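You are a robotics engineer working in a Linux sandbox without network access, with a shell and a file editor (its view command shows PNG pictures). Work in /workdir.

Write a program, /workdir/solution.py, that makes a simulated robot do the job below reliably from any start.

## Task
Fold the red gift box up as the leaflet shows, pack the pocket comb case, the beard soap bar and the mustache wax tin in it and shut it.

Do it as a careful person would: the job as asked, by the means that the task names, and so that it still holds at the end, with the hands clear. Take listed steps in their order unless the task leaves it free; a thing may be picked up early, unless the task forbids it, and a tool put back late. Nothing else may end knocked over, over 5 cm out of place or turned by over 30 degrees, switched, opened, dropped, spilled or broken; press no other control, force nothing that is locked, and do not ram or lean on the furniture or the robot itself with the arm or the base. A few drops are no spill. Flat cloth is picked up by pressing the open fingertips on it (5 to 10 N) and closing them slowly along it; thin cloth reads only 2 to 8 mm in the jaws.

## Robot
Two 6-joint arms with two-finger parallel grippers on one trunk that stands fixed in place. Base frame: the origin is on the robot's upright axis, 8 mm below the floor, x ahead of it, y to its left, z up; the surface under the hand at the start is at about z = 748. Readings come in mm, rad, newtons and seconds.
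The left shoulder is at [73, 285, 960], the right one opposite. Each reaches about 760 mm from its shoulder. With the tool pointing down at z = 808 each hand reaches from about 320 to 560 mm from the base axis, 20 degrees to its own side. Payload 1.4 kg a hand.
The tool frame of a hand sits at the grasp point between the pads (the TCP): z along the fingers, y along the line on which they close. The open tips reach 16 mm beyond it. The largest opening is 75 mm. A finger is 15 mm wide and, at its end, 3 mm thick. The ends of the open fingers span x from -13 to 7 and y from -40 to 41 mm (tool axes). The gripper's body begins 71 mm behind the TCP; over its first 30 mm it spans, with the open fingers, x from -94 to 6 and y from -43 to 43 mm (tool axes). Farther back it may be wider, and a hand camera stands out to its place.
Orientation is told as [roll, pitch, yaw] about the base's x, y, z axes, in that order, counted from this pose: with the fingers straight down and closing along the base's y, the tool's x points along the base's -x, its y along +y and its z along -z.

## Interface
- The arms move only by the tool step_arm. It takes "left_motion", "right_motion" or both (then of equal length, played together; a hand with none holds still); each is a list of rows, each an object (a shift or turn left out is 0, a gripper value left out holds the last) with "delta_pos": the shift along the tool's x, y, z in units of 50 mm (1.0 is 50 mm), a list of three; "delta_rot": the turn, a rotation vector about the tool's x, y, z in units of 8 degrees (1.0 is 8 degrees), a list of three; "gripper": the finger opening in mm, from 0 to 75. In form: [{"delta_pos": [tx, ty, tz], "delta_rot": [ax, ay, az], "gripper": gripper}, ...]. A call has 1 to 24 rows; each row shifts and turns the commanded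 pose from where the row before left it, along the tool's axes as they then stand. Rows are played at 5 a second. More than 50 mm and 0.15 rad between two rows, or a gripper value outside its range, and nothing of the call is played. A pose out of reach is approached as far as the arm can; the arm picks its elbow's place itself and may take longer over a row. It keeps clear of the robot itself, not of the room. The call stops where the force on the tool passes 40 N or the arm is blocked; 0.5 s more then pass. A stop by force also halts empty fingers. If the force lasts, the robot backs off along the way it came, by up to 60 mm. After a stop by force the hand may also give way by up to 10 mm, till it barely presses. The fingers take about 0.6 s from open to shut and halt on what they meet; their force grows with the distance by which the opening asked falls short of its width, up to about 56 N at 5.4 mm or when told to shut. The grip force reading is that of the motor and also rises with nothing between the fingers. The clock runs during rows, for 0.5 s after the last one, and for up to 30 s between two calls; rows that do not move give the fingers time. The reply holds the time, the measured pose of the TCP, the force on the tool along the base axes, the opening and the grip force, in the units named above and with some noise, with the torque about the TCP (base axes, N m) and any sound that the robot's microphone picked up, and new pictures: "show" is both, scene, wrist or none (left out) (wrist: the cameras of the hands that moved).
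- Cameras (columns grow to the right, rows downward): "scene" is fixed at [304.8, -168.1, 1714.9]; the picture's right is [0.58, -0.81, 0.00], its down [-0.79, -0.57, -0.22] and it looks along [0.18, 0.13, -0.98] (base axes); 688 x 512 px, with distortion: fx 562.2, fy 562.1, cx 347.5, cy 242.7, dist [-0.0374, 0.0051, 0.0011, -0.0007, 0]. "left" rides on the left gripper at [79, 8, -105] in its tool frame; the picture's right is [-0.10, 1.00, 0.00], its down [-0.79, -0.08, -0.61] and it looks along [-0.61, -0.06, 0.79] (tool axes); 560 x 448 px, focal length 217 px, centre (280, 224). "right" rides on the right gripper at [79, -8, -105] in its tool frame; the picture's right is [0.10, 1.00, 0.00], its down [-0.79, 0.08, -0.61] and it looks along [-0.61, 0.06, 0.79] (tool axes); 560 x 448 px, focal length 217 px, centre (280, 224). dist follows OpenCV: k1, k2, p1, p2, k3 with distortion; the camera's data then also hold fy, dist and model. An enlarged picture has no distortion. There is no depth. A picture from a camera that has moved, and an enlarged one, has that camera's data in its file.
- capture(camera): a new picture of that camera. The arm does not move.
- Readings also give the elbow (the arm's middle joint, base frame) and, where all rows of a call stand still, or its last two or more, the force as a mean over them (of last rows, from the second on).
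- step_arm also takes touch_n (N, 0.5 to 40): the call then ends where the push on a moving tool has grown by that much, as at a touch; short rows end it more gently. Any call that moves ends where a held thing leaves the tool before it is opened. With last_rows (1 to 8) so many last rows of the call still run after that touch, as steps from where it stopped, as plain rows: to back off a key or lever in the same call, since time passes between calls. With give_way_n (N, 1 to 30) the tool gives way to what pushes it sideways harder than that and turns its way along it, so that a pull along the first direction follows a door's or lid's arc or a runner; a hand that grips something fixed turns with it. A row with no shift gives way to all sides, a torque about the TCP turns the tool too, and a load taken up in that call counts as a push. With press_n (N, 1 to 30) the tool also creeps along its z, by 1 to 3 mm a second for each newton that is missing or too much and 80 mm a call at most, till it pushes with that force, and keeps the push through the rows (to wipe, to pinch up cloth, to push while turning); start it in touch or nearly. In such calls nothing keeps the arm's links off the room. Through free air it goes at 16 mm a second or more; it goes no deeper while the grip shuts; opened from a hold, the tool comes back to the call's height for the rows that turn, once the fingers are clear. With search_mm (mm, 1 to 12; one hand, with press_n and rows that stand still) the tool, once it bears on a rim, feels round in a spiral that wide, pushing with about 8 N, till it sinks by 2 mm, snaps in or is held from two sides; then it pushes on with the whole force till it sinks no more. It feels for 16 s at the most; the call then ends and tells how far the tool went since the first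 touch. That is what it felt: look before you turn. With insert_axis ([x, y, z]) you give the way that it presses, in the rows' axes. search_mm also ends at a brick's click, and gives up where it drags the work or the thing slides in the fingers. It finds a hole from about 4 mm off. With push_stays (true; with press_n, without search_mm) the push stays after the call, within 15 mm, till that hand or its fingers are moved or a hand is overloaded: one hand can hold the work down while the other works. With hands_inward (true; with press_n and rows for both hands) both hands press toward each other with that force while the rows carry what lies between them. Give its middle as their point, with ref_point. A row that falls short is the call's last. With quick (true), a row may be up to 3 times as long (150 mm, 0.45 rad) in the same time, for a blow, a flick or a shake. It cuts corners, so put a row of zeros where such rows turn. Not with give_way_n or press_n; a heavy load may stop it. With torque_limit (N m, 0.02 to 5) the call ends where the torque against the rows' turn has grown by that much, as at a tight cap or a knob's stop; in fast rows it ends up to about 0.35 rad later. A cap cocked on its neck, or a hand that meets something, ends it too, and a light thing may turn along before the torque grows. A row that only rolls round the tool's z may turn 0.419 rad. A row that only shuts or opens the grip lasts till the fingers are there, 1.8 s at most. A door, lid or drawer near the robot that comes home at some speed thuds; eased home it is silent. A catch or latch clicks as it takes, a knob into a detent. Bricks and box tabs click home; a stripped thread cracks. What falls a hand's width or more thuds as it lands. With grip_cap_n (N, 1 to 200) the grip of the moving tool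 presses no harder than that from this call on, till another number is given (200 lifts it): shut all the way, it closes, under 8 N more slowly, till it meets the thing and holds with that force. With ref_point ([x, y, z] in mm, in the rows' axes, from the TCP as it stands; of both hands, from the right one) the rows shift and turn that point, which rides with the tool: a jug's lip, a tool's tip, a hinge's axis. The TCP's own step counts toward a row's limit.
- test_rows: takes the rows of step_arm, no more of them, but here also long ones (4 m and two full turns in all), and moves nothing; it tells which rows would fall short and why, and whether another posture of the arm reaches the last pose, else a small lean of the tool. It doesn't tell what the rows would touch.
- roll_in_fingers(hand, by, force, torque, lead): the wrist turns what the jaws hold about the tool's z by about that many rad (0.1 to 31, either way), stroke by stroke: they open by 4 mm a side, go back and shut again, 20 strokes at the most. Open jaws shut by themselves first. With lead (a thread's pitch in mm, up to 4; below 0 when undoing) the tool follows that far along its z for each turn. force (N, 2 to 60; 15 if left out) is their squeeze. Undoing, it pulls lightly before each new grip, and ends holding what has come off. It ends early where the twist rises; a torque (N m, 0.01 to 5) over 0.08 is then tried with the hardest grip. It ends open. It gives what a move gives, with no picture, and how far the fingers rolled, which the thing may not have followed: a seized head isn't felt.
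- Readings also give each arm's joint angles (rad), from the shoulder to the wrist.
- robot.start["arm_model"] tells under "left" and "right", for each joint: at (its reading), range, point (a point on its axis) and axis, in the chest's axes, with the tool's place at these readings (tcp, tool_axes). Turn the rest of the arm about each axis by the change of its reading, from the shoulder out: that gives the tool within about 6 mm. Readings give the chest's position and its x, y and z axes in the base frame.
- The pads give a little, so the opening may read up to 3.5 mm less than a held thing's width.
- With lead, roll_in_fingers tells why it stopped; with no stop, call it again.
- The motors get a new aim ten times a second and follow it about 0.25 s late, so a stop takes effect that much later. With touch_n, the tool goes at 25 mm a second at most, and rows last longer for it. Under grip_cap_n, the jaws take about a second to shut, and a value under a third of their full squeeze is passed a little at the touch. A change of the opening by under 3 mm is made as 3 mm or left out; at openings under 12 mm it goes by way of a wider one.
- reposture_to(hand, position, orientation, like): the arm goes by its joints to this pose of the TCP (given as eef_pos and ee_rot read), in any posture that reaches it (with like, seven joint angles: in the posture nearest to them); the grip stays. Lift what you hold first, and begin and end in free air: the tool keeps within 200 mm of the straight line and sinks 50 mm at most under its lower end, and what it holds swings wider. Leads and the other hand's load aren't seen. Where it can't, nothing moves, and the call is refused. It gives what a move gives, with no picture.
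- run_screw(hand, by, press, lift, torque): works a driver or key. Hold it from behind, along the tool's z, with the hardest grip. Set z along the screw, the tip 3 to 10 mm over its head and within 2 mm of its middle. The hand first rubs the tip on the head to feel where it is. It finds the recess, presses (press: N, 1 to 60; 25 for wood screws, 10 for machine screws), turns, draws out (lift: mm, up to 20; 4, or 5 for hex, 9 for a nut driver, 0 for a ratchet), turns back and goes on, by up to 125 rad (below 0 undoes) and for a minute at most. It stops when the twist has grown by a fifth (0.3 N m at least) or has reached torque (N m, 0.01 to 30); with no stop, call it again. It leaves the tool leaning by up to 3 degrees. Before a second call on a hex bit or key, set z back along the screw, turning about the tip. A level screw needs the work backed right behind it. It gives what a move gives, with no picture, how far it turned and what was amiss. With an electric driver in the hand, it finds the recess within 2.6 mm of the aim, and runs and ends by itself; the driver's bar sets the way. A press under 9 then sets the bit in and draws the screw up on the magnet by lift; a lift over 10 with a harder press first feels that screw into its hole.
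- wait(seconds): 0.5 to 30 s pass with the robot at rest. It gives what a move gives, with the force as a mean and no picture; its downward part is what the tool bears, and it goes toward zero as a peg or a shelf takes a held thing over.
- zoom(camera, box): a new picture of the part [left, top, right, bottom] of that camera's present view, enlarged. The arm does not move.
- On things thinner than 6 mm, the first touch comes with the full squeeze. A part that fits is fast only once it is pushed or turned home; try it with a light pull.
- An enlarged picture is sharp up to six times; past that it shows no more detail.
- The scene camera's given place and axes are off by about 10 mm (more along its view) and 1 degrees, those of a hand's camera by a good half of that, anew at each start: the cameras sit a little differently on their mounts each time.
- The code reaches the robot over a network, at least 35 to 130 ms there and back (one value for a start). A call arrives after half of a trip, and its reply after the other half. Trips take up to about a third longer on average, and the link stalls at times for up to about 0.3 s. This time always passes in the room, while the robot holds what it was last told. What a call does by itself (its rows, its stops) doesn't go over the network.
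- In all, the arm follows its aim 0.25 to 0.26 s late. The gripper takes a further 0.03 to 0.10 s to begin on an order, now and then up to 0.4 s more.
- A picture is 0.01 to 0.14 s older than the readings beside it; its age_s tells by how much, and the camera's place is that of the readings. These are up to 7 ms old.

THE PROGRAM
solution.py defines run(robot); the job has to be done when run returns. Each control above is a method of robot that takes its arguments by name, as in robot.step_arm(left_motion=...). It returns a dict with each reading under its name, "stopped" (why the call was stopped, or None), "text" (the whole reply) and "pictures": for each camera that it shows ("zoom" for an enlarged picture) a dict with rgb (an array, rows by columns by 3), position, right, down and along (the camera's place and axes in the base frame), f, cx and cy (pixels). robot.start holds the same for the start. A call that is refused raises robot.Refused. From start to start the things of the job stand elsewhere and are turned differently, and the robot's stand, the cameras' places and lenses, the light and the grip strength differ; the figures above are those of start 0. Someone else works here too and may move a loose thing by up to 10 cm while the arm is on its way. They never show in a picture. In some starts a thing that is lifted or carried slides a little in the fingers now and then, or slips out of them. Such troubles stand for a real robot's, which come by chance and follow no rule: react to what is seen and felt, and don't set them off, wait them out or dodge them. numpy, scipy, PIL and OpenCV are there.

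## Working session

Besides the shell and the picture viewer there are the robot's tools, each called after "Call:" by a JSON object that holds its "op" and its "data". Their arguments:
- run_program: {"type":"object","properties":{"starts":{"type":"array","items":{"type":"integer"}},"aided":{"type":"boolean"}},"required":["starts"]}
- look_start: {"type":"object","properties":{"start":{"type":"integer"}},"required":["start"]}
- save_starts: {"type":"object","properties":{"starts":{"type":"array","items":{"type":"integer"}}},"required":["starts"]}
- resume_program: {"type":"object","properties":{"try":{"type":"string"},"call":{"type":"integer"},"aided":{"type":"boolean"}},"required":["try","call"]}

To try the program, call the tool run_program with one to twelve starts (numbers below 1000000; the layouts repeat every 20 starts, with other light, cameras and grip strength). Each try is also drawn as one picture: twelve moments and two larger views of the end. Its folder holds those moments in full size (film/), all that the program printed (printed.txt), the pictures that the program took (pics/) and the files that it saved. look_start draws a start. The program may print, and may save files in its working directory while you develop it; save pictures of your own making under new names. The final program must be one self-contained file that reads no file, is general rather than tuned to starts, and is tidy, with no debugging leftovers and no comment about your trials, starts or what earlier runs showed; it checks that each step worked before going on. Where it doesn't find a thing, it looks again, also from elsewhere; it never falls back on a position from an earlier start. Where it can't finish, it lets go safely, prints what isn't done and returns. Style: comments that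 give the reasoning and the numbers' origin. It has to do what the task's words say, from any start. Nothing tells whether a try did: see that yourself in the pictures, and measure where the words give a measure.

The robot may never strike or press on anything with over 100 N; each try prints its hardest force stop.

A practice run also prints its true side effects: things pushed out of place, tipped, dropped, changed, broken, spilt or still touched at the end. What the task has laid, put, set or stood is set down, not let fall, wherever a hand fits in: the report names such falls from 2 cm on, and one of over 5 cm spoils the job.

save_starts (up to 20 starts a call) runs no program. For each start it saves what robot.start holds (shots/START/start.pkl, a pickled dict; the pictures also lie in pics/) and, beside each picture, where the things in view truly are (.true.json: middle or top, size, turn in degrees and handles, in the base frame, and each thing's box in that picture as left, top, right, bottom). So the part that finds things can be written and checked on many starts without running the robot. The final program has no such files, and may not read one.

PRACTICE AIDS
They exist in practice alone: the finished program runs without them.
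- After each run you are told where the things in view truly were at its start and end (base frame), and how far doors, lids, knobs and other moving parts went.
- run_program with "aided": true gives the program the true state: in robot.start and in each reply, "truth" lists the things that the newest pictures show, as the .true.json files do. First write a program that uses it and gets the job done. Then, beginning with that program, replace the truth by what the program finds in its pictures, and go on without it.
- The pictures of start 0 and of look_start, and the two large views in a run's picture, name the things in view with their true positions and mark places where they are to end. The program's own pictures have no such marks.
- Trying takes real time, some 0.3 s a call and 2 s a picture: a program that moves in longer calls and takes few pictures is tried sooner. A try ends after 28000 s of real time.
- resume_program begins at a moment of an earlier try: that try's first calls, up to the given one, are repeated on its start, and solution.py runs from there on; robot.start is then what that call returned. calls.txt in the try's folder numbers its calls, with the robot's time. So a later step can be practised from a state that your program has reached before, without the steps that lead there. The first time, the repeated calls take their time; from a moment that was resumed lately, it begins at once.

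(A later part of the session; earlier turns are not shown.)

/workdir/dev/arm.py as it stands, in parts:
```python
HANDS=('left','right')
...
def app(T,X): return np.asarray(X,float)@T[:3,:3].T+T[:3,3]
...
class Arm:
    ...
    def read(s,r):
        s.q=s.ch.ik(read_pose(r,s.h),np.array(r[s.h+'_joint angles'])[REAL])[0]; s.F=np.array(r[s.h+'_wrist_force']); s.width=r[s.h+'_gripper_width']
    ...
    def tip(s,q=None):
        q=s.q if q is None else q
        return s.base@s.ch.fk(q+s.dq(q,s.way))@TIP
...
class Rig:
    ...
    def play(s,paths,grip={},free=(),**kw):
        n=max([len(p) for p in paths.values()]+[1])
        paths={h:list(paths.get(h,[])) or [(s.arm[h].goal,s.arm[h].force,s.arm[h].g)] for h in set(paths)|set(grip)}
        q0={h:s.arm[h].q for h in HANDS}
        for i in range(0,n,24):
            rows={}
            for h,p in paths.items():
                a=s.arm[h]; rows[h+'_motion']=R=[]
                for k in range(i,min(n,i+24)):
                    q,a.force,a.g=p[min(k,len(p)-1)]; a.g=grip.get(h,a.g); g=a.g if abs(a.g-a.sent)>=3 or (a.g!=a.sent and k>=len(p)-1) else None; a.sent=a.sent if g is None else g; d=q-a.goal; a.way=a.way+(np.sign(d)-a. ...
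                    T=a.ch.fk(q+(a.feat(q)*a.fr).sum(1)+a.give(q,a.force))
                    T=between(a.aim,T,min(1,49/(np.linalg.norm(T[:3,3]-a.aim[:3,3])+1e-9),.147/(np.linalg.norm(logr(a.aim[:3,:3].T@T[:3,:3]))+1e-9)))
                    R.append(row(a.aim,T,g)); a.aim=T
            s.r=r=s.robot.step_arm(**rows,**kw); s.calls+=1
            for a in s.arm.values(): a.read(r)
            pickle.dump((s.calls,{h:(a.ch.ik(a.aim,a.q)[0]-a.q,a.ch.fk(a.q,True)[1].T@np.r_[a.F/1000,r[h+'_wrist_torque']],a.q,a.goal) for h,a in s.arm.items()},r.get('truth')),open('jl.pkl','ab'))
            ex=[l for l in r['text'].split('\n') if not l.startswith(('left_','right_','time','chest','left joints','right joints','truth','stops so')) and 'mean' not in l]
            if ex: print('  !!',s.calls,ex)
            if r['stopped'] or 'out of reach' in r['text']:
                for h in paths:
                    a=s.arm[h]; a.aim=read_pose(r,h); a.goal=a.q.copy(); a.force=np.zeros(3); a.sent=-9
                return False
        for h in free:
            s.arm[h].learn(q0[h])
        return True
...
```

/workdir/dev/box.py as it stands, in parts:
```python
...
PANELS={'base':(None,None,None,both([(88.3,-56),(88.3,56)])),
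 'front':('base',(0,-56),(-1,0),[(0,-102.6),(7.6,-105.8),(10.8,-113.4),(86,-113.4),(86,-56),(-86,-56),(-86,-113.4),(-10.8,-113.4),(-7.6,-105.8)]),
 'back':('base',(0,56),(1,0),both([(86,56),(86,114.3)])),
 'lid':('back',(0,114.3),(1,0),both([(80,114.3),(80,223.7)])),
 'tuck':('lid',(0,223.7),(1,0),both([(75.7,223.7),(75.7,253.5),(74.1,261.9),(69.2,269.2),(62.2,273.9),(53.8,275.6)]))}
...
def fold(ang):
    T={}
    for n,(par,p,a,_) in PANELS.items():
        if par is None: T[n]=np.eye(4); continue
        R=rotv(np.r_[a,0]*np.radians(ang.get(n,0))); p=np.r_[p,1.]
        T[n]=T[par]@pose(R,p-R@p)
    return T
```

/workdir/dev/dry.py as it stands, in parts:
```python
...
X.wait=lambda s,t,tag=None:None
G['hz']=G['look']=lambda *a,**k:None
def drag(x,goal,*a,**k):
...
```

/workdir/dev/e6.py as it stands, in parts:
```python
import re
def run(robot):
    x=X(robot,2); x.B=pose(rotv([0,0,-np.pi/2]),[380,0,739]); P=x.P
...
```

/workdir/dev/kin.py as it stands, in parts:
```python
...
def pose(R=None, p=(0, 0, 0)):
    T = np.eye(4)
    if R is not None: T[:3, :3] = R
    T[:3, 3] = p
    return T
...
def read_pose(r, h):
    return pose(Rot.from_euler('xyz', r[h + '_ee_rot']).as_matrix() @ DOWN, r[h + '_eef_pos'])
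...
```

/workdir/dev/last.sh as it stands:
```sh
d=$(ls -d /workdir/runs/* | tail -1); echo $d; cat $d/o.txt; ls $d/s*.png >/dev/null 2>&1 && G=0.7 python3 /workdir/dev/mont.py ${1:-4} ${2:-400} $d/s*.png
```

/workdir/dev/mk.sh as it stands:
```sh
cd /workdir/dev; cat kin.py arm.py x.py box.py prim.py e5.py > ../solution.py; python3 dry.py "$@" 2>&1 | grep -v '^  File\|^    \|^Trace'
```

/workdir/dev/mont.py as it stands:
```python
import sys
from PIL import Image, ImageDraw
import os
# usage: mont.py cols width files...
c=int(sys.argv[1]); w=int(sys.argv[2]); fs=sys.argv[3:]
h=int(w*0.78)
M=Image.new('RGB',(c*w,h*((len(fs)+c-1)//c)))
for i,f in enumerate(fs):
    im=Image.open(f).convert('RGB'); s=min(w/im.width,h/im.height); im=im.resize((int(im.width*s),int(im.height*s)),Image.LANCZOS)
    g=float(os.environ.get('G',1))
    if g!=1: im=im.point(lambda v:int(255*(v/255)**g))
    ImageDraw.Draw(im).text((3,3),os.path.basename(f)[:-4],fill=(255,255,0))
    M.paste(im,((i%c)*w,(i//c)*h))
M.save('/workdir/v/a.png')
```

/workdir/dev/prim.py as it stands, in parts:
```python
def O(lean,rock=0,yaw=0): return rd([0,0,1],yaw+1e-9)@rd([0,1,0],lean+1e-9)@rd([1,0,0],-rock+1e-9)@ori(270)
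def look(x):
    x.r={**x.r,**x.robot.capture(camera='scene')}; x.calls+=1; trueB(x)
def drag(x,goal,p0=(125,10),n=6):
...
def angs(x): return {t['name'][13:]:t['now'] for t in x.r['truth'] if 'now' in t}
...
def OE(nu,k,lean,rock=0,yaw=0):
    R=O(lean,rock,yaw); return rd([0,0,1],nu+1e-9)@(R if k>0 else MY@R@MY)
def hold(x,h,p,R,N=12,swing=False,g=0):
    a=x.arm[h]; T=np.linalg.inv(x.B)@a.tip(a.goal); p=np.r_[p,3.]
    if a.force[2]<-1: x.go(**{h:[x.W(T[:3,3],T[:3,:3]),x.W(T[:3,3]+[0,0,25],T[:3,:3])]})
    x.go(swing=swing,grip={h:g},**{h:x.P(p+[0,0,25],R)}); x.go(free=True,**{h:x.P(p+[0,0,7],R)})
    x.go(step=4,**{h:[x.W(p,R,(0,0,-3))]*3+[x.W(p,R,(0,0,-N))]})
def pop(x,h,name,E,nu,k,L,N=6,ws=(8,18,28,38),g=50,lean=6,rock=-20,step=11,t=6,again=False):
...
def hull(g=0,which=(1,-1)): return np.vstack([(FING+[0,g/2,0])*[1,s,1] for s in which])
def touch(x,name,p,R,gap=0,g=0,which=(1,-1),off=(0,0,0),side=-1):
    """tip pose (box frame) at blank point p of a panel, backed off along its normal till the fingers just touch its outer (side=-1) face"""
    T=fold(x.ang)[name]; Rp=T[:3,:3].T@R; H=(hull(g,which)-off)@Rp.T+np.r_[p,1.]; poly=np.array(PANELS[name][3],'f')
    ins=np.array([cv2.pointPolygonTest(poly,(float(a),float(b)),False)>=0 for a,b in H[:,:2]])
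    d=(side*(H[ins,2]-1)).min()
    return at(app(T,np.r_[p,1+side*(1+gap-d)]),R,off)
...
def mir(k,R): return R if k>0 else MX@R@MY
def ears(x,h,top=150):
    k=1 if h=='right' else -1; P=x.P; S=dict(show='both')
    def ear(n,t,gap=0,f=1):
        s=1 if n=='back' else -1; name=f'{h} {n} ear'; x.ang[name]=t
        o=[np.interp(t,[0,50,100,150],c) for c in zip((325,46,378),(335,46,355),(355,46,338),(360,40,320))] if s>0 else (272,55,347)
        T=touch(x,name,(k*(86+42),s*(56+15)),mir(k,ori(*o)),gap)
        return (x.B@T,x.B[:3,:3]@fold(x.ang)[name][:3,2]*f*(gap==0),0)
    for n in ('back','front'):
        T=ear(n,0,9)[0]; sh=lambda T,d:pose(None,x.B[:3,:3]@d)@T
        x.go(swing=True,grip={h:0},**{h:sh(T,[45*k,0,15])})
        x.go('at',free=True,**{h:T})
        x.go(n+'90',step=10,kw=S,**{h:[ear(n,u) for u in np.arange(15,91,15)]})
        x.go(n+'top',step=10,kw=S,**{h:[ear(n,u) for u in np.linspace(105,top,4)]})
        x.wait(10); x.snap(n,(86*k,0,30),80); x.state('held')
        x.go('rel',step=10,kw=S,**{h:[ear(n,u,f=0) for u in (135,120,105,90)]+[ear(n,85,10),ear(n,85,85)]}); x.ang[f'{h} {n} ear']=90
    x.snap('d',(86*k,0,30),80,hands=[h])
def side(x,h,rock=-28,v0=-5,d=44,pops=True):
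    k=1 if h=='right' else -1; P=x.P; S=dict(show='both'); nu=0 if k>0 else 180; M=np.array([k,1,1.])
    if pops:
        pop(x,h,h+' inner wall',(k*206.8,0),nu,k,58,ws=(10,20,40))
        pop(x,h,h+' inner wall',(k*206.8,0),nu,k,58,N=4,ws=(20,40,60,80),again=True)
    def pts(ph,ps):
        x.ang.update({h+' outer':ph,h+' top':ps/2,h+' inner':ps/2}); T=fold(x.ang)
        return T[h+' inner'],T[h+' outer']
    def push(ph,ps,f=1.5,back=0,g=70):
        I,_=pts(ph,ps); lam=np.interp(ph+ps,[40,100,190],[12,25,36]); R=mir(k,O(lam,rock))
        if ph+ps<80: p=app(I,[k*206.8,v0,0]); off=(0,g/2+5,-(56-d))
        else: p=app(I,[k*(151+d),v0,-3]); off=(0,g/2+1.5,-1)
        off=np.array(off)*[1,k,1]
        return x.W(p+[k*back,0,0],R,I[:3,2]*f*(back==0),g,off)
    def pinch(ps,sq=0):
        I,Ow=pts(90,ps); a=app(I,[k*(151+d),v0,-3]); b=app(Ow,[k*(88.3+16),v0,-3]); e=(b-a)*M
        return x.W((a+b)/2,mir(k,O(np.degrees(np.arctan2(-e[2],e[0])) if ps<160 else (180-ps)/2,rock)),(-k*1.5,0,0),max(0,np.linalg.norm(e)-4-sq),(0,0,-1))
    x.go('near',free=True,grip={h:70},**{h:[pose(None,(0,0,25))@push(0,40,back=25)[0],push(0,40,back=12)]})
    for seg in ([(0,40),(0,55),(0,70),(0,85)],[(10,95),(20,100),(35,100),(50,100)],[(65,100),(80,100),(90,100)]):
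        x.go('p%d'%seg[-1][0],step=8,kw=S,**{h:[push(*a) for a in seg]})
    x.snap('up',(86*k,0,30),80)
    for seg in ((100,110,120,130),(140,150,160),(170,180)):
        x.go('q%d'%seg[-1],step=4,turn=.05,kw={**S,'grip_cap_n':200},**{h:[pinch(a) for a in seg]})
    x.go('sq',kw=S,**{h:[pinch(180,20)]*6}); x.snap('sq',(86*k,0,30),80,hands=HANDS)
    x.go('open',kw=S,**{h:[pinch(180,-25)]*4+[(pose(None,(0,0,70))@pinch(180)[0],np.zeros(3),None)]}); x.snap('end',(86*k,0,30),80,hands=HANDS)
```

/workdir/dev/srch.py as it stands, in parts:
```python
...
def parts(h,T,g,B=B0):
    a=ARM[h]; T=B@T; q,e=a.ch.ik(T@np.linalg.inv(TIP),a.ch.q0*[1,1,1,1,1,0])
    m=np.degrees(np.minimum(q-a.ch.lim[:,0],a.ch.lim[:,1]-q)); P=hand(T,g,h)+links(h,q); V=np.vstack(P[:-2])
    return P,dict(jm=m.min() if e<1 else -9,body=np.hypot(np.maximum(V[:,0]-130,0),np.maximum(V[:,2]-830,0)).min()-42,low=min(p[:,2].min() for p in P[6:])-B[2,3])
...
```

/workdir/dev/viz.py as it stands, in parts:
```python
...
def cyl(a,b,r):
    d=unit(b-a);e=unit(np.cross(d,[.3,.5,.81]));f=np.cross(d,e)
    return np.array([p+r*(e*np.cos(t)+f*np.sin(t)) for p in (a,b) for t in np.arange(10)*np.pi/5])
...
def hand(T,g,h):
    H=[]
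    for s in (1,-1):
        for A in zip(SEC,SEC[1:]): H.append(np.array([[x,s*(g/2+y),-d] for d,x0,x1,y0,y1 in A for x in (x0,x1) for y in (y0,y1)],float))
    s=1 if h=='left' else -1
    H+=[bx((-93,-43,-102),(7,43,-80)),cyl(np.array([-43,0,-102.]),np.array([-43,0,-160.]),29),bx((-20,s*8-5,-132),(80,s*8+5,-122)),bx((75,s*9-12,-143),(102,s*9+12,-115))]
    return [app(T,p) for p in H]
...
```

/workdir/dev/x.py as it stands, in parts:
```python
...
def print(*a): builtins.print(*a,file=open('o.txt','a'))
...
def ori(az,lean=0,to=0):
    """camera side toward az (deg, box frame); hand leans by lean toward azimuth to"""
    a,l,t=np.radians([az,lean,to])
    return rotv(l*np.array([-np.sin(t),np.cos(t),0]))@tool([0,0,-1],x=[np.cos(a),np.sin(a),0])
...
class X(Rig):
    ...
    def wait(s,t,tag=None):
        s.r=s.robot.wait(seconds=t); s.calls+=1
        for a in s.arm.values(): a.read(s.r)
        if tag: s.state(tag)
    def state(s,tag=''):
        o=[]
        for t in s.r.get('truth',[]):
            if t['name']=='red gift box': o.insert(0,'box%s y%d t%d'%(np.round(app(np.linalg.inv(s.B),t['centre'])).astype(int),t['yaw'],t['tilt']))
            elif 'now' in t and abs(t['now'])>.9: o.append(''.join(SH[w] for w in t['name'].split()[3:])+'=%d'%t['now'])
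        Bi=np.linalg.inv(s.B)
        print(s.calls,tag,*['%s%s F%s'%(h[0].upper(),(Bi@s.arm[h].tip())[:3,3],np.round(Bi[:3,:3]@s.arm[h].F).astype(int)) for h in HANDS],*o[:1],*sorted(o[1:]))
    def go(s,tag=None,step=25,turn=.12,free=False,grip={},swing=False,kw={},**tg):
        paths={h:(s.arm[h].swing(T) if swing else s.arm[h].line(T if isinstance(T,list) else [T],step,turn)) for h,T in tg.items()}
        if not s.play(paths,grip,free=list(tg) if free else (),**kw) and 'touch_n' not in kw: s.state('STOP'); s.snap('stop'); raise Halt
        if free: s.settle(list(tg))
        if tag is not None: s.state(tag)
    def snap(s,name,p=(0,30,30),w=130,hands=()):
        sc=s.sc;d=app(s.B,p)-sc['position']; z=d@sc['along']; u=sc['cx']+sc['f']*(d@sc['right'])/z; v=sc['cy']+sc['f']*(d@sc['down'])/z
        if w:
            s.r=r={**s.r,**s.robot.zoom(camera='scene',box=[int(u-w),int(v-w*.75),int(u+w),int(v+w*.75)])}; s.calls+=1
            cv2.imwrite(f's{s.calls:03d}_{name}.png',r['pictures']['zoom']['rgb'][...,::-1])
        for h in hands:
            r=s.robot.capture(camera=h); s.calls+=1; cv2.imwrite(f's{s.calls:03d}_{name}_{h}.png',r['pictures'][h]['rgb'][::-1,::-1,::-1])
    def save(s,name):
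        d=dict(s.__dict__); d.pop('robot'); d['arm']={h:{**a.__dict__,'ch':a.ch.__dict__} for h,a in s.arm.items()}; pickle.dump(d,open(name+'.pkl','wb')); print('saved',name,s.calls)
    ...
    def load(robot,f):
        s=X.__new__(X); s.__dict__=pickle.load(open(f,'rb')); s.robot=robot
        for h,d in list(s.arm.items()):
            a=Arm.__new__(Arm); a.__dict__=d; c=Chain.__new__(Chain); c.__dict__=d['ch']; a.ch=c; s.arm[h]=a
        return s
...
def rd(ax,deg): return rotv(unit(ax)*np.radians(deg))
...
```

View /workdir/v/a.png

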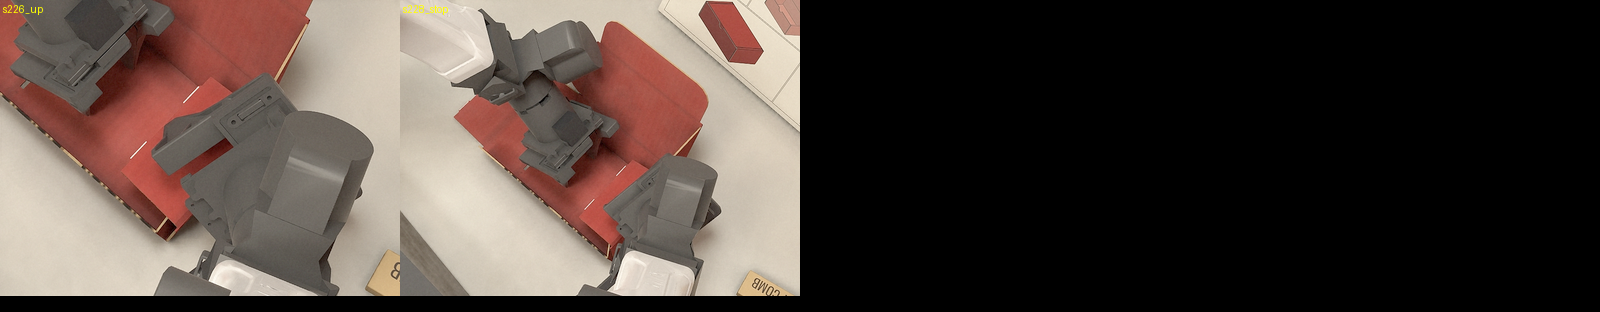

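```bash
cd /workdir/dev && tail -2 ../runs/040_start2/o.txt | cut -c1-80
cat > fast.py <<'EOF'
from srch import *
from scipy.spatial import ConvexHull
from functools import lru_cache
def eqs(P):
    return np.unique(np.round(ConvexHull(P).equations,4),axis=0)
@lru_cache(None)
def heq(g,h): return [eqs(P) for P in hand(np.eye(4),g,h)+[cyl(np.array([-44,0,-135.]),np.array([-44,0,-200.]),40)]]
def samp(poly):
    P=np.array(poly,float); out=[np.linspace(a,b,int(np.linalg.norm(b-a)/5)+2) for a,b in zip(P,np.roll(P,-1,0))]
    G=np.mgrid[P[:,0].min():P[:,0].max():7,P[:,1].min():P[:,1].max():7].reshape(2,-1).T
    out.append(G[[cv2.pointPolygonTest(P.astype('f'),tuple(p),False)>0 for p in G]]); o=np.vstack(out); return np.c_[o,np.ones(len(o))]
SP={n:samp(PANELS[n][3]) for n in PANELS}
def clear(h,T,g,ang,skip=(),tipskip=()):
    F=fold(ang); Ti=np.linalg.inv(T); best=(99,'')
    for n in PANELS:
        if n in skip or n=='base' or F[n][2,2]>.995 and abs(F[n][2,3])<3: continue
        X_=app(Ti@F[n],SP[n])
        for i,E in enumerate(heq(g,h)):
            if n in tipskip and i in (0,4): continue
            best=min(best,(round((X_@E[:,:3].T+E[:,3]).max(1).min()-1,1),f'{i}:{n}'))
    return best
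def opt(f,x0,sig,n=25,pop=16,seed=0):
    rs=np.random.RandomState(seed); x0=np.array(x0,float); b=f(x0); sig=np.array(sig,float)
    with mp.Pool() as p:
        for i in range(n):
            C=[np.round(x0+sig*rs.randn(len(x0))*(rs.rand(len(x0))<.5)*(1-.7*i/n)) for _ in range(pop)]
            for c,r in zip(C,p.map(f,C)):
                if r[0]>b[0]: x0,b=c,r
    print(x0.astype(int).tolist(),round(b[0],1)); [print('  ',l) for l in b[1]]
def soft(v): return -np.log(np.exp(-np.array(v)/3).sum())*3
EOF
cat > r2.py <<'EOF'
from fast import *
class x: pass
def mk(n):
  s=1 if n=='back' else -1; name=f'right {n} ear'
  def f(c):
    V=[];L=[]
    for t in (0,25,50,75,100,125,150):
        o=[np.interp(t,[0,75,150],c[i::3]) for i in range(3)]
        x.ang={'back':np.interp(t,[0,50],[96,92]),'front':92,'lid':3,'right wing':6,name:t}
        if n=='front': x.ang['right back ear']=92
        try: T=touch(x,name,(86+42,s*(56+22-t/25)),ori(*o))
        except ValueError: return -99,[]
        _,d=parts('right',T,0); cl=clear('right',T,0,x.ang,[name],[n])
        Hh=app(np.linalg.inv(fold(x.ang)[name])@T,hull()); m=(Hh[:,0]<137)&(np.abs(Hh[:,1])<108)&(hull()[:,2]<-25); lift=-Hh[m,2].max() if m.any() else 20
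        V+=[d['jm']*2,d['body'],d['low'],cl[0],min(lift,6)*1.5+12]; L.append((t,{k:int(v) for k,v in d.items()},cl,round(lift)))
    return soft(V),L
  return f
fb_=mk('back');ff_=mk('front')
def fb(c): return fb_(c)
def ff(c): return ff_(c)
opt(fb,[290,54,370,300,54,335,340,46,315],[15,4,12]*3,30)
opt(ff,[272,55,335,272,55,347,272,55,365],[15,4,12]*3,20)
EOF
time python3 r2.py
```

```text
  !! 227 ['stopped in row 7 (right hand): the held thing left the tool; the comm
227 STOP L[-27.1   4.3   7.1] F[0 0 0] R[64.3  6.8 47.6] F[1 0 2] box[-3  1  1] 
[266, 63, 349, 254, 49, 271, 352, 34, 306] 0.9
   (0, {'jm': 27, 'body': 151, 'low': 21}, (np.float64(34.2), '8:right wing'), 20)
   (25, {'jm': 37, 'body': 100, 'low': 24}, (np.float64(26.8), '8:right wing'), 20)
   (50, {'jm': 25, 'body': 70, 'low': 13}, (np.float64(13.0), '8:right wing'), 20)
   (75, {'jm': 32, 'body': 54, 'low': 15}, (np.float64(9.3), '6:right front ear'), 2)
   (100, {'jm': 37, 'body': 57, 'low': 29}, (np.float64(4.5), '6:right wing'), 0)
   (125, {'jm': 43, 'body': 96, 'low': 46}, (np.float64(3.7), '2:front'), 3)
   (150, {'jm': 50, 'body': 137, 'low': 61}, (np.float64(6.3), '8:front'), 4)
[327, 47, 349, 232, 58, 307, 261, 47, 329] 1.6
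   (0, {'jm': 29, 'body': 73, 'low': 26}, (np.float64(21.7), '6:right wing'), 17)
   (25, {'jm': 26, 'body': 40, 'low': 23}, (np.float64(35.4), '8:right wing'), 14)
   (50, {'jm': 21, 'body': 26, 'low': 27}, (np.float64(28.1), '4:right back ear'), 16)
   (75, {'jm': 10, 'body': 24, 'low': 24}, (np.float64(18.8), '4:right back ear'), 15)
   (100, {'jm': 22, 'body': 32, 'low': 29}, (np.float64(8.3), '0:right back ear'), 9)
   (125, {'jm': 28, 'body': 37, 'low': 34}, (np.float64(6.4), '0:right back ear'), 2)
   (150, {'jm': 34, 'body': 43, 'low': 38}, (np.float64(2.9), '2:right wing'), 1)
real	0m29.339s
user	0m48.889s
sys	0m0.329s
```

```bash
cd /workdir/dev
sed -i 's/best=min(best,(round((X_@E\[:,:3\].T+E\[:,3\]).max(1).min()-1,1)/best=min(best,(round(float((X_@E[:,:3].T+E[:,3]).max(1).min()-1),1)/' fast.py
cat > r2.py <<'EOF'
from fast import *
class x: pass
def mk(n,other):
  s=1 if n=='back' else -1; name=f'right {n} ear'
  def f(c):
    V=[];L=[]
    for t in (0,20,40,55,70,85,100,125,150):
        o=[np.interp(t,[0,40,85,150],c[i::3]) for i in range(3)]
        x.ang={'back':np.interp(t,[0,50],[96,92]),'front':92,'lid':3,'right wing':6,name:t}
        x.ang['right back ear' if n=='front' else 'right front ear']=other
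        try: T=touch(x,name,(86+42,s*(56+33-t/25)),ori(*o))
        except ValueError: return -99,[]
        _,d=parts('right',T,0); cl=clear('right',T,0,x.ang,[name],[n])
        Hh=app(np.linalg.inv(fold(x.ang)[name])@T,hull()); m=(Hh[:,0]<137)&(np.abs(Hh[:,1])<np.interp(Hh[:,0],[112,137],[110,96]))&(hull()[:,2]<-15); lift=-Hh[m,2].max() if m.any() else 20
        V+=[d['jm']*2,d['body'],d['low'],cl[0],min(lift,4)*3+14]; L.append((t,[int(v) for k,v in d.items()],cl,round(lift)))
    return soft(V)-np.abs(np.diff(c.reshape(-1,3),axis=0)).sum()/100,L[::2]
  return f
fb_=mk('back',0);ff_=mk('front',92)
def fb(c): return fb_(c)
def ff(c): return ff_(c)
opt(fb,[310,58,370,310,58,335,340,45,320,350,35,300],[15,4,12]*4,30)
opt(ff,[300,45,330,300,45,340,290,35,345,330,30,375],[15,4,12]*4,30)
EOF
time python3 r2.py
```

```text
[274, 51, 346, 275, 58, 311, 362, 47, 317, 358, 27, 295] 2.5
   (0, [40, 149, 51], (22.2, '8:right wing'), 20)
   (40, [27, 83, 11], (16.2, '1:right wing'), 20)
   (70, [27, 105, 27], (10.2, '8:right wing'), 20)
   (100, [32, 108, 62], (10.0, '3:right front ear'), 20)
   (150, [59, 147, 77], (10.3, '8:lid'), 8)
[315, 40, 320, 314, 45, 313, 332, 49, 311, 367, 28, 365] 6.7
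   (0, [20, 32, 55], (33.2, '8:right wing'), 20)
   (40, [21, 53, 40], (28.7, '7:right wing'), 14)
   (70, [22, 81, 33], (22.6, '1:front'), 5)
   (100, [30, 116, 42], (9.9, '4:right back ear'), 4)
   (150, [57, 145, 74], (14.8, '4:right back ear'), 3)
real	0m36.254s
user	1m7.427s
sys	0m0.208s
```

```bash
cd /workdir/dev && python3 - <<'EOF'
s=open('arm.py').read()
s=s.replace("""        for i in range(0,n,24):
            rows={}""","""        i=0
        while i<n:
            rows={}""")
s=s.replace("""            if r['stopped'] or 'out of reach' in r['text']:
                for h in paths:
                    a=s.arm[h]; a.aim=read_pose(r,h); a.goal=a.q.copy(); a.force=np.zeros(3); a.sent=-9
                return False
""","""            if r['stopped'] and 'held thing' in r['stopped']:
                for h,a in s.arm.items(): a.aim=read_pose(r,h); a.sent=a.width; paths.setdefault(h,[(a.goal,a.force,a.g)])
                i+=int(re.search(r'in row (\\d+)',r['text'])[1]); n=max(n,i+1); continue
            if r['stopped'] or 'out of reach' in r['text']:
                for h in HANDS if r['stopped'] else paths:
                    a=s.arm[h]; a.aim=read_pose(r,h); a.goal=a.q.copy(); a.force=np.zeros(3); a.sent=-9
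                return False
            i+=24
""")
open('arm.py','w').write('import re\n'+s)
s=open('prim.py').read()
s=s[:s.index('def ears')]+'''def lift(x,h,dz=30,d=(0,0)):
    a=x.arm[h]; T=np.linalg.inv(x.B)@a.tip(a.goal)
    x.go(**{h:[x.W(T[:3,3],T[:3,:3]),x.W(T[:3,3]+[*d,dz],T[:3,:3])]})
def raise_back(x):
    P=x.P; W=x.W; S=dict(show='both')
    def G(t,w=None,d=26,g=None):
        w=np.interp(t,[0,60],[38,15]) if w is None else w
        x.ang={'back':t,'right wing':w}
        return (x.B@fold(x.ang)['right wing']@pose(rd([0,0,1],8)@O(90),[80+d,180,1]),np.zeros(3),g)
    x.go('out',right=[P([150,180,55],O(30,-5)),G(0,d=62,g=30)],free=True)
    x.go(step=8,right=[G(0,d=26)],free=True)
    x.go('grip',right=[G(0,d=26,g=0)]*6,kw=dict(grip_cap_n=12))
    x.go('t76',step=15,right=[G(t) for t in (10,20,30,40,50,60)]+[G(68,3),G(76,-9)],kw=S)
    x.wait(8)
    x.go('rel',step=15,right=[G(64,0),G(52,3),G(42,5),G(42,5,g=30),G(42,5),G(42,5,80)],kw=S); x.ang={'back':30}
def over_back(x,top=162):
    W=x.W; S=dict(show='both')
    def A(t,u=None,T=0):
        x.ang.update({'back':max(30,t-4),'lid':5}); c,s=np.cos(np.radians(t)),np.sin(np.radians(t))
        R=O(np.interp(t,[3,25,60,100,170],[58,80,78,60,55]),np.interp(t,[50,100],[-12,-5]))
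        return W([u or np.interp(t,[28,90],[80,72]),56+120*c,120*s],R,T*np.array([0,c-s,s+c]),0,(3,0,0))
    x.go(swing=True,right=A(24,180)[0],grip=dict(right=0)); x.go('in',right=A(22))
    x.go('t',step=15,right=[A(t,T=np.interp(t,[60,140],[0,1.])) for t in np.linspace(35,top,13)],kw=S)
    x.wait(10)
    x.go('rel',step=15,right=[A(t) for t in (145,130,115,100,85,75)]+[A(75,180)],kw=S); x.ang.update(back=92,lid=2)
def over_front(x,top=159):
    P=x.P; W=x.W; S=dict(show='both'); R=OE(270,-1,15,-20)
    def Fw(t,f=0,d=0):
        x.ang['front']=t; c,s=np.cos(np.radians(t)),np.sin(np.radians(t)); l=np.radians(max(t,70))
        return W([45,-56-57.4*c+9*np.cos(l)-4*np.sin(l)-d,57.4*s-9*np.sin(l)-4*np.cos(l)],R,(0,f*s,f*c),0)
    x.go(right=[P([60,-130,50],R),Fw(30,0,20),Fw(30,0,10)],free=True,grip=dict(right=0))
    x.go('f',step=8,right=[Fw(t,2) for t in np.linspace(40,top,12)],kw=S)
    x.wait(10)
    x.go('rel',step=10,right=[Fw(t) for t in (140,125,110,95,80)]+[W([80,-90,100],R)],kw=S); x.ang['front']=92
def ears(x,h,top=150):
    k=1 if h=='right' else -1; P=x.P; S=dict(show='both')
    def ear(n,t,gap=0,f=1,h0=None):
        s=1 if n=='back' else -1; name=f'{h} {n} ear'; x.ang[name]=t
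        K=((280,52,346),(285,55,315),(355,47,317),(358,27,297)) if s>0 else ((315,40,325),(315,45,315),(332,47,313),(365,28,365))
        o=[np.interp(h0 or t,[0,40,85,150],c) for c in zip(*K)]
        T=touch(x,name,(k*(86+42),s*(56+34-(h0 or t)/18)),mir(k,ori(*o)),gap)
        return (x.B@T,x.B[:3,:3]@fold(x.ang)[name][:3,2]*f*(gap==0),0)
    for n in ('back','front'):
        T=ear(n,0,9)[0]; sh=lambda T,d:pose(None,x.B[:3,:3]@d)@T
        x.go(swing=True,grip={h:0},**{h:sh(T,[40*k,0,25])})
        x.go('at',free=True,**{h:[sh(T,[30*k,0,0]),T]})
        x.go(n+'90',step=10,kw=S,**{h:[ear(n,u) for u in np.arange(15,91,15)]})
        x.go(n+'top',step=10,kw=S,**{h:[ear(n,u) for u in np.linspace(105,top,4)]})
        x.wait(10)
        pts=[ear(n,u,f=0,h0=150) for u in (135,120,105,90,80)]
        x.go('rel',step=10,kw=S,**{h:pts+[sh(pts[-1][0],[45*k,-10,45])]}); x.ang[f'{h} {n} ear']=90
'''+s[s.index('def side'):]
s=s.replace("for seg in ([(0,40),(0,55),(0,70),(0,85)],[(10,95),(20,100),(35,100),(50,100)],[(65,100),(80,100),(90,100)]):","for seg in ([(0,32),(0,45),(0,60),(8,70),(20,70),(35,70),(50,70)],[(65,70),(78,70),(87,70)],[(88,85),(88,100)]):")
s=s.replace("push(0,40,back=25)[0],push(0,40,back=12)","push(0,32,back=20)[0],push(0,32,back=10)").replace("[40,100,190],[12,25,36]","[32,100,190],[8,25,36]").replace("pts(90,ps)","pts(88,ps)").replace("(-k*1.5,0,0)","(-k*1.,0,0)")
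open('prim.py','w').write(s)
EOF
cat > e5.py <<'EOF'
def run(robot):
    x=X.load(robot,'/workdir/runs/030_start2/a.pkl'); P=x.P; W=x.W; S=dict(show='both'); x.ang={}
    raise_back(x); lift(x,'left',30,(-60,0)); x.go(right=P([220,100,110],O(70,-5)))
    look(x); drag(x,(385,0,-90),(170,-10)); x.save('a')
    x.go(right=P([170,-60,70],ori(340,20,350)))
    hold(x,'left',(-28,22),ori(180,42,180),17,True,44); look(x)
    pop(x,'right','front wall',(50,-113.4),270,-1,57.4,N=10)
    pop(x,'right','front wall',(50,-113.4),270,-1,57.4,N=6,ws=(15,30,45,60),again=True); x.ang['front']=30
    x.go(right=P([80,-100,90],OE(270,-1,6,-20)))
    hold(x,'left',(-182,0),ori(180,40,180),16,g=70); look(x); x.state(); x.save('b')
    over_back(x); x.go(swing=True,right=P([150,-90,80],ori(0,20,0))); look(x)
    over_front(x); x.go(right=P([190,-90,80],ori(340,40,0))); look(x); x.state(); x.save('c')
    ears(x,'right'); x.snap('e'); x.state(); x.save('d')
EOF
sh mk.sh
```

```text
out rows 9 joint (28, 'r4') gap (235.2, 8, 11) body 61 low 29
grip rows 6 joint (36, 'r4') gap (258.3, 8, 0) body 61 low 24 r4:right wing=0
sol.Unreachable: right 33.7 [ 0.1  0.9  1.5  1.6  0.2 -2. ] [ 416. -108.  859.]
```

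```bash
cd /workdir/dev && python3 - <<'EOF'
s=open('prim.py').read()
s=s.replace("[G(t) for t in (10,20,30,40,50,60)]+[G(68,3),G(76,-9)]","[G(t) for t in (10,20,30,40,50,60,68,76)]").replace("[G(64,0),G(52,3),G(42,5),G(42,5,g=30),G(42,5),G(42,5,80)],kw=S); x.ang={'back':30}","[G(64,17),G(52,17),G(42,17),G(42,17,g=30),G(42,17),G(42,17,80)],kw=S); x.ang={'back':30,'right wing':28}")
s=s.replace("[58,80,78,60,55]),np.interp(t,[50,100],[-12,-5])","[58,72,70,55,50]),np.interp(t,[50,100],[-20,-5])").replace("A(24,180)","A(28,180)").replace("right=A(22)","right=A(27)")
s=s.replace("def over_front",'''def iron(x,w0=28):
    S=dict(show='both')
    def G(w,d=14,g=None):
        x.ang['right wing']=w
        return (x.B@fold(x.ang)['right wing']@pose(rd([0,0,1],40)@O(90),[80+d,160+.5*d,1]),np.zeros(3),g)
    x.go(swing=True,right=G(w0,90)[0],grip=dict(right=35)); x.go('on',right=[G(w0)],free=True)
    x.go('grip',right=[G(w0,g=0)]*6+[G(w) for w in np.linspace(w0,-12,5)],kw=dict(grip_cap_n=25,**S)); x.wait(5)
    x.go('off',right=[G(0),G(0,g=30),G(0),G(0,80)],kw=S)
def over_front''')
open('prim.py','w').write(s)
s=open('e5.py').read()
s=s.replace("over_back(x); ","over_back(x); look(x); x.ang['back']=angs(x).get('back wall',92); iron(x); ")
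open('e5.py','w').write(s)
EOF
sh mk.sh
```

```text
out rows 9 joint (28, 'r4') gap (235.2, 8, 11) body 61 low 29
grip rows 6 joint (36, 'r4') gap (258.3, 8, 0) body 61 low 24 r4:right wing=0
t76 rows 16 joint (18, 'r5') gap (174.7, 8, 0) body 61 low 29 r4:right wing=0
rel rows 12 joint (17, 'r5') gap (194.2, 8, 0) body 61 low 29
drag rows 21 joint (35, 'r3') gap (201.5, 8, 8) body 95 low 54
   WARN rows 4 joint (44, 'r3') gap (13.8, 7, 6) body 68 low 20
   WARN rows 6 joint (44, 'r3') gap (11.6, 7, 6) body 51 low 20
   WARN rows 8 joint (44, 'r3') gap (13.9, 7, 6) body 64 low 20
 rows 9 joint (34, 'l6') gap (195.3, 7, 6) body 69 low 25 l0:left inner=1
in rows 5 joint (22, 'r5') gap (263.0, 2, 0) body 149 low 25 l0:left inner=1 r1:right wing=0
t rows 26 joint (30, 'r5') gap (230.3, 2, 0) body 45 low 25 l0:left inner=1 r0:lid=0 r4:right wing=1
rel rows 25 joint (24, 'r5') gap (230.1, 2, 0) body 65 low 25 l0:left inner=1
sol.Unreachable: right 169.4 [ 0.1  1.5  0.5  1.4  0.8 -0.8] [ 588. -159.  785.]
```

```bash
cd /workdir/dev && sed -i "s/^G\['hz'\]=G\['look'\]=lambda \*a,\*\*k:None/&\nG['angs']=lambda x:{}/" dry.py && sh mk.sh | tail -14
```

```text
grip rows 15 joint (33, 'r6') gap (247.0, 2, 0) body 149 low 25 l0:left inner=1 r5:right wing=0
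off rows 7 joint (36, 'r6') gap (249.5, 2, 0) body 149 low 25 l0:left inner=1
f rows 25 joint (35, 'r3') gap (145.0, 7, 3) body 48 low 25 l0:left inner=1 r4:front=3
rel rows 17 joint (39, 'r3') gap (146.1, 6, 2) body 81 low 25 l0:left inner=1
 rows 6 joint (32, 'r3') gap (266.8, 6, 2) body 86 low 25 l0:left inner=1
at rows 4 joint (39, 'r5') gap (296.5, 2, 0) body 149 low 25 l0:left inner=1
back90 rows 17 joint (25, 'r3') gap (208.3, 6, 8) body 94 low 16 l0:left inner=1 r0:right back ear=1
backtop rows 8 joint (29, 'r3') gap (137.1, 6, 8) body 116 low 25 l0:left inner=1 r4:right back ear=1
rel rows 17 joint (38, 'r3') gap (152.7, 6, 8) body 133 low 25 l0:left inner=1
at rows 4 joint (15, 'r3') gap (257.1, 6, 8) body 28 low 25 l0:left inner=1
front90 rows 11 joint (17, 'r3') gap (212.3, 6, 8) body 45 low 25 l0:left inner=1 r0:right front ear=2
fronttop rows 8 joint (27, 'r3') gap (169.8, 8, 6) body 131 low 25 l0:left inner=1 r12:tuck=0 r0:right front ear=1
rel rows 15 joint (46, 'r6') gap (184.1, 2, 8) body 149 low 25 l0:left inner=1
 rows 15 joint (46, 'r6') gap (184.1, 2, 8) body 149 low 25 l0:left inner=1
```

```bash
cd /workdir/dev && cat >> fast.py <<'EOF'
def full(h,T,g,ang,skip=(),tipskip=(),B=B0):
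    P,d=parts(h,T,g,B); cl=clear(h,T,g,ang,skip,tipskip); F=fold(ang)
    for i in (12,13,14):
        a,b=P[i][:10].mean(0),P[i][10:].mean(0); r=np.linalg.norm(P[i][0]-a); L=np.linalg.norm(b-a); e=(b-a)/L
        for n in ('lid','tuck','left wing','right wing'):
            X_=app(B@F[n],SP[n])-a; t=X_@e; rr=np.linalg.norm(X_-t[:,None]*e,axis=1)-r; tt=np.abs(t-L/2)-L/2
            cl=min(cl,(round(float(np.where((rr>0)&(tt>0),np.hypot(rr,tt),np.maximum(rr,tt)).min()),1),f'{i}:{n}'))
    return P,d,cl
EOF
sed -i "s/_,d=parts('right',T,0); cl=clear('right',T,0,x.ang,\[name\],\[n\])/_,d,cl=full('right',T,0,x.ang,[name],[n])/; s/^opt(fb.*/opt(fb,[280,52,346,285,55,315,355,47,317,358,27,297],[15,4,12]*4,40)/; s/^opt(ff.*/opt(ff,[315,40,325,315,45,315,315,45,320,315,35,345],[15,4,12]*4,40)/; s/min(lift,4)\*3+14/min(lift,3)*4+8/" r2.py; time python3 r2.py
```

```text
[255, 65, 323, 255, 58, 303, 358, 50, 322, 357, 30, 299] 2.6
   (0, [35, 116, 30], (27.4, '8:right wing'), 20)
   (40, [25, 77, 21], (22.5, '8:right wing'), 20)
   (70, [27, 102, 18], (9.4, '8:right wing'), 20)
   (100, [31, 107, 53], (10.2, '3:right front ear'), 18)
   (150, [55, 143, 75], (11.7, '8:lid'), 9)
[309, 41, 313, 309, 47, 309, 307, 45, 304, 318, 25, 301] 1.2
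   (0, [18, 19, 53], (33.5, '1:front'), 24)
   (40, [19, 44, 35], (34.0, '1:front'), 13)
   (70, [24, 54, 37], (23.1, '7:right wing'), 7)
   (100, [33, 63, 50], (7.1, '1:front'), 3)
   (150, [54, 86, 75], (4.4, '8:lid'), 2)
real	0m50.160s
user	1m38.687s
sys	0m0.209s
```

```bash
cd /workdir/dev && python3 - <<'EOF'
s=open('r2.py').read()
s=s[:s.index('fb_=')].replace("min(lift,3)*4+8","min(lift,3)*4+15")+'''fb_=mk('back',92);ff_=mk('front',0);fg_=mk('front',92)
def fb(c): return fb_(c)
def ff(c): return ff_(c)
def fg(c): return fg_(c)
opt(fb,[270,58,330,270,58,303,358,45,322,357,30,299],[15,4,12]*4,30)
opt(ff,[320,45,330,320,45,330,320,45,335,310,50,350],[15,4,12]*4,30)
opt(fg,[320,45,330,320,45,330,320,45,335,330,45,355],[15,4,12]*4,30)
'''
open('r2.py','w').write(s)
EOF
python3 r2.py
```

```text
[278, 59, 327, 277, 57, 305, 350, 50, 328, 393, 33, 324] -2.2
   (0, [44, 129, 23], (20.7, '8:right wing'), 20)
   (40, [26, 82, 10], (11.1, '3:right wing'), 20)
   (70, [28, 111, 19], (6.3, '7:right wing'), 20)
   (100, [33, 121, 45], (2.9, '0:right front ear'), 16)
   (150, [34, 125, 70], (5.4, '8:lid'), 5)
[342, 48, 330, 334, 46, 323, 341, 48, 328, 381, 35, 355] 9.7
   (0, [15, 75, 36], (41.8, '1:front'), 20)
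   (40, [21, 89, 39], (28.3, '1:front'), 15)
   (70, [26, 111, 34], (25.8, '8:right wing'), 7)
   (100, [32, 128, 39], (20.2, '1:front'), 3)
   (150, [44, 119, 67], (11.7, '12:tuck'), 2)
[334, 44, 317, 327, 48, 317, 339, 49, 319, 366, 46, 368] 7.4
   (0, [15, 56, 48], (35.6, '1:front'), 20)
   (40, [18, 73, 33], (29.8, '1:front'), 14)
   (70, [22, 95, 31], (22.5, '0:right back ear'), 4)
   (100, [28, 113, 30], (11.3, '4:right back ear'), 3)
   (150, [44, 150, 33], (13.3, '1:front'), 3)
```

```bash
cd /workdir/dev && sed -i 's/K=((280.*/K=((262,62,325),(260,57,303),(356,49,322),(357,30,299)) if s>0 else ((334,44,317),(330,48,317),(339,49,319),(366,46,368))/' prim.py && sh mk.sh | tail -9
```

```text
at rows 4 joint (40, 'r3') gap (295.4, 2, 0) body 131 low 25 l0:left inner=1
back90 rows 21 joint (21, 'r3') gap (216.0, 6, 8) body 79 low 13 l0:left inner=1 r0:right back ear=1
backtop rows 8 joint (28, 'r3') gap (139.3, 6, 8) body 115 low 25 l0:left inner=1 r4:right back ear=1
rel rows 16 joint (35, 'r3') gap (154.7, 6, 8) body 127 low 25 l0:left inner=1
at rows 4 joint (7, 'r3') gap (249.8, 6, 8) body 48 low 25 l0:left inner=1
front90 rows 11 joint (11, 'r3') gap (221.7, 6, 8) body 69 low 25 l0:left inner=1 r0:right front ear=2
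fronttop rows 8 joint (24, 'r3') gap (202.7, 8, 6) body 129 low 25 l0:left inner=1 r0:right front ear=2
rel rows 16 joint (35, 'r6') gap (215.1, 2, 6) body 149 low 25 l0:left inner=1
 rows 16 joint (35, 'r6') gap (215.1, 2, 6) body 149 low 25 l0:left inner=1
```

Call:
{"op": "resume_program", "data": {"try": "030_start2", "call": 81, "aided": true}}

```text
start 2: the program ran to its end; ended at 337 s after 102 calls; force stops 0; side effects: gift box left inner is still touched; picture: runs/041_start2/film.png
truly, at the start (base frame, mm): red gift box middle [294.0, -11.0, 740.0], turned -96.0 degrees; pocket comb case middle [451.0, -274.0, 747.0], turned 103.0 degrees; red gift box inside top [298.0, -12.0, 741.0], turned -96.0 degrees; beard soap bar middle [376.0, -442.0, 749.0], turned -41.0 degrees; mustache wax tin middle [416.0, 338.0, 748.0], turned 178.0 degrees; red gift box front wall middle [210.0, -2.0, 740.0], turned to 0.0 degrees (shut 90.0, open 0.0); red gift box left outer wall middle [306.0, 106.0, 740.0], turned to -0.0 degrees (shut 90.0, open 0.0); red gift box left front ear middle [223.0, 107.0, 740.0], turned to -0.0 degrees (shut 90.0, open 0.0); red gift box left wall top middle [310.0, 137.0, 740.0], turned to 0.0 degrees (shut 90.0, open 0.0); red gift box right wall top middle [279.0, -159.0, 740.0], turned to 0.0 degrees (shut 90.0, open 0.0); red gift box right inner wall middle [276.0, -190.0, 740.0], turned to 0.0 degrees (shut 90.0, open 0.0); red gift box back wall middle [379.0, -20.0, 740.0], turned to -0.0 degrees (shut 90.0, open 0.0); red gift box right outer wall middle [282.0, -128.0, 740.0], turned to -0.0 degrees (shut 90.0, open 0.0); red gift box left back ear middle [389.0, 90.0, 740.0], turned to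 0.0 degrees (shut 90.0, open 0.0); red gift box left inner wall middle [313.0, 167.0, 740.0], turned to 0.0 degrees (shut 90.0, open 0.0); red gift box right back ear middle [366.0, -130.0, 740.0], turned to 0.0 degrees (shut 90.0, open 0.0)
truly, at the end (base frame, mm): red gift box middle [412.0, -1.0, 740.0], turned -82.0 degrees; pocket comb case middle [451.0, -274.0, 747.0], turned 103.0 degrees; red gift box inside top [416.0, 0.0, 741.0], turned -82.0 degrees; beard soap bar middle [376.0, -442.0, 749.0], turned -41.0 degrees; mustache wax tin middle [416.0, 338.0, 748.0], turned 178.0 degrees; red gift box left inner wall middle [387.0, 177.0, 740.0], turned to 0.1 degrees (shut 90.0, open 0.0); red gift box left wall top middle [392.0, 147.0, 740.0], turned to -0.1 degrees (shut 90.0, open 0.0); red gift box left outer wall middle [396.0, 115.0, 740.0], turned to -0.0 degrees (shut 90.0, open 0.0); red gift box right wall top middle [433.0, -148.0, 741.0], turned to 0.8 degrees (shut 90.0, open 0.0); red gift box right inner wall middle [437.0, -179.0, 742.0], turned to 0.9 degrees (shut 90.0, open 0.0); red gift box right front ear middle [355.0, -121.0, 761.0], turned to -1.5 degrees (shut 90.0, open 0.0); red gift box right outer wall middle [429.0, -117.0, 740.0], turned to 0.2 degrees (shut 90.0, open 0.0); red gift box right back ear middle [464.0, -82.0, 773.0], turned to 87.1 degrees (shut 90.0, open 0.0); red gift box left back ear middle [460.0, 117.0, 767.0], turned to -1.0 degrees (shut 90.0, open 0.0); red gift box left front ear middle [325.0, 99.0, 762.0], turned to 1.0 degrees (shut 90.0, open 0.0); red gift box right lid wing middle [506.0, -89.0, 853.0], turned to -24.0 degrees (shut 90.0, open 0.0)
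truly, parts that move: red gift box front wall turns from 90 (shut) to 0 (open) degrees: 0 at the start, 0 to 93.4 on the way, 51.3 at the end; red gift box left outer wall turns from 90 (shut) to 0 (open) degrees: -0 at the start, -2.1 to 2 on the way, -0 at the end; red gift box left front ear turns from 90 (shut) to 0 (open) degrees: -0 at the start, -0 to 1 on the way, 1 at the end; red gift box left wall top turns from 90 (shut) to 0 (open) degrees: 0 at the start, -0.2 to 1.6 on the way, -0.1 at the end; red gift box right wall top turns from 90 (shut) to 0 (open) degrees: 0 at the start, 0 to 2.1 on the way, 0.8 at the end; red gift box right inner wall turns from 90 (shut) to 0 (open) degrees: 0 at the start, 0 to 1.8 on the way, 0.9 at the end; red gift box back wall turns from 90 (shut) to 0 (open) degrees: -0 at the start, -0 to 84.3 on the way, 74.4 at the end; red gift box right outer wall turns from 90 (shut) to 0 (open) degrees: -0 at the start, -12.6 to 0.8 on the way, 0.2 at the end
```

```bash
cd /workdir && sh dev/last.sh 4 400 | sed 's/L\[[^]]*\] F\[[^]]*\] //'
```

```text
/workdir/runs/041_start2
82 out R[128.5 179.   39.5] F[ 0 -3  1] box[0 0 1] y-90 t0 Rlg=28
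88 grip R[ 99.6 180.8  16.7] F[1 3 0] box[0 1 1] y-90 t0 Rlg=38 bw=1
89 t76 R[107.1  79.2 114.8] F[ 0  1 -3] box[ 4 -4  3] y-93 t1 Rlg=14 bw=66 fw=1 l=6
91 rel R[153.7 133.7 100.2] F[ 1 -1  1] box[3 1 1] y-90 t0 Rlg=26 bw=32 fw=1
101 drag R[164.8  51.   23.4] F[-1 -1  0] box[-4 57  1] y-90 t0 Rlg=26
saved a 102
front wall 10 | [-4.8  1.1] 1 [-15.4  27.7] 27 [ 8.8 26.4] 11
front wall 6 | [-10.6   1. ] 9 [-27.9  42.5] 50 [ 7.  26.5] 26
137  R[  74.2 -109.5   90.1] F[-1  0  0] box[0 0 1] y-88 t0 fw=26
saved b 137
140 in R[ 84.7 164.3  48.6] F[0 2 0] box[0 0 2] y-88 t0 Rlg=32 bw=28
142 t R[ 71.8 -62.2  38.1] F[0 1 2] box[0 0 1] y-88 t0 Lbe=-7 Rfe=-1 Rlg=26 fw=25 l=35
145 rel R[178.9  88.2 115.2] F[ 0 -2  0] box[0 0 1] y-88 t0 Lbe=-1 Rbe=-1 Rlg=25
148 on R[ 92.6  44.1 111.5] F[ 1 -3  0] box[0 0 1] y-88 t0 Lbe=-1 Rbe=-1 Rlg=25 l=17
149 grip R[ 93.8  57.8 112.9] F[ 0 -1  0] box[0 0 2] y-88 t1 Lbe=-1 Low=-2 Rbe=-1 Rlg=-11 bw=84 l=11
151 off R[159.5  48.1 143.5] F[-1 -1 -1] box[0 0 1] y-88 t0 Lbe=-1 Rbe=-1 Rlg=-2
160 f R[ 47.8 -31.1  14.7] F[ 0 -4  2] box[-1 21  1] y-82 t0 Lbe=-1 Rbe=-1 bw=82 fw=93
162 rel R[ 79.2 -88.9 100.8] F[-2 -1  0] box[-1 21  1] y-82 t0 Lbe=-1 Rlg=-2 fw=53
164  R[ 178.8 -128.7   81.3] F[-1  0  0] box[0 0 1] y-82 t0 Lbe=-1 bw=82
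saved c 164
169 at R[130.7  79.2  36.1] F[ 0 -1  1] box[0 0 1] y-82 t0 Lbe=-1 Rlg=-2 bw=82
170 back90 R[102.   38.   49.9] F[4 1 1] box[0 0 9] y-82 t4 Lbe=-1 Low=2 Lwt=1 Rbe=52 Riw=1 Rlg=-25 Row=-12 Rwt=2
171 backtop R[49.4 34.2 30.9] F[ 2 -2  2] box[0 1 1] y-82 t0 Lbe=-1 Rbe=145 Rlg=-24 bw=74 fw=53 l=15
173 rel R[152.6   6.7  70.4] F[-1  1 -1] box[0 1 1] y-82 t0 Lbe=-1 Lfe=1 Rbe=87 Rlg=-24
178 at R[130.3 -68.2  35.8] F[ 0 -1  0] box[0 1 1] y-82 t0 Lbe=-1 Lfe=1 Rbe=87 Rfe=-1 fw=51
179 front90 R[89.5 -9.8 32.4] F[ 0 -1  1] box[0 1 1] y-82 t0 Lbe=-1 Lfe=1 Rbe=87 Rfe=-1 fw=51
180 fronttop R[ 52.3 -34.5  24.8] F[ 1 -1  0] box[0 1 1] y-82 t0 Lbe=-1 Lfe=1 Rbe=87 Rfe=-1 bw=74 fw=51
182 rel R[140.7 -25.2  70.3] F[ 0  0 -1] box[0 1 1] y-82 t0 Lbe=-1 Lfe=1 Rbe=87 Rfe=-1 Rlg=-24
183  R[140.7 -25.2  70.3] F[ 0  0 -1] box[0 1 1] y-82 t0 Lbe=-1 Lfe=1 Rbe=87 Rfe=-1 Rlg=-24
saved d 183
```

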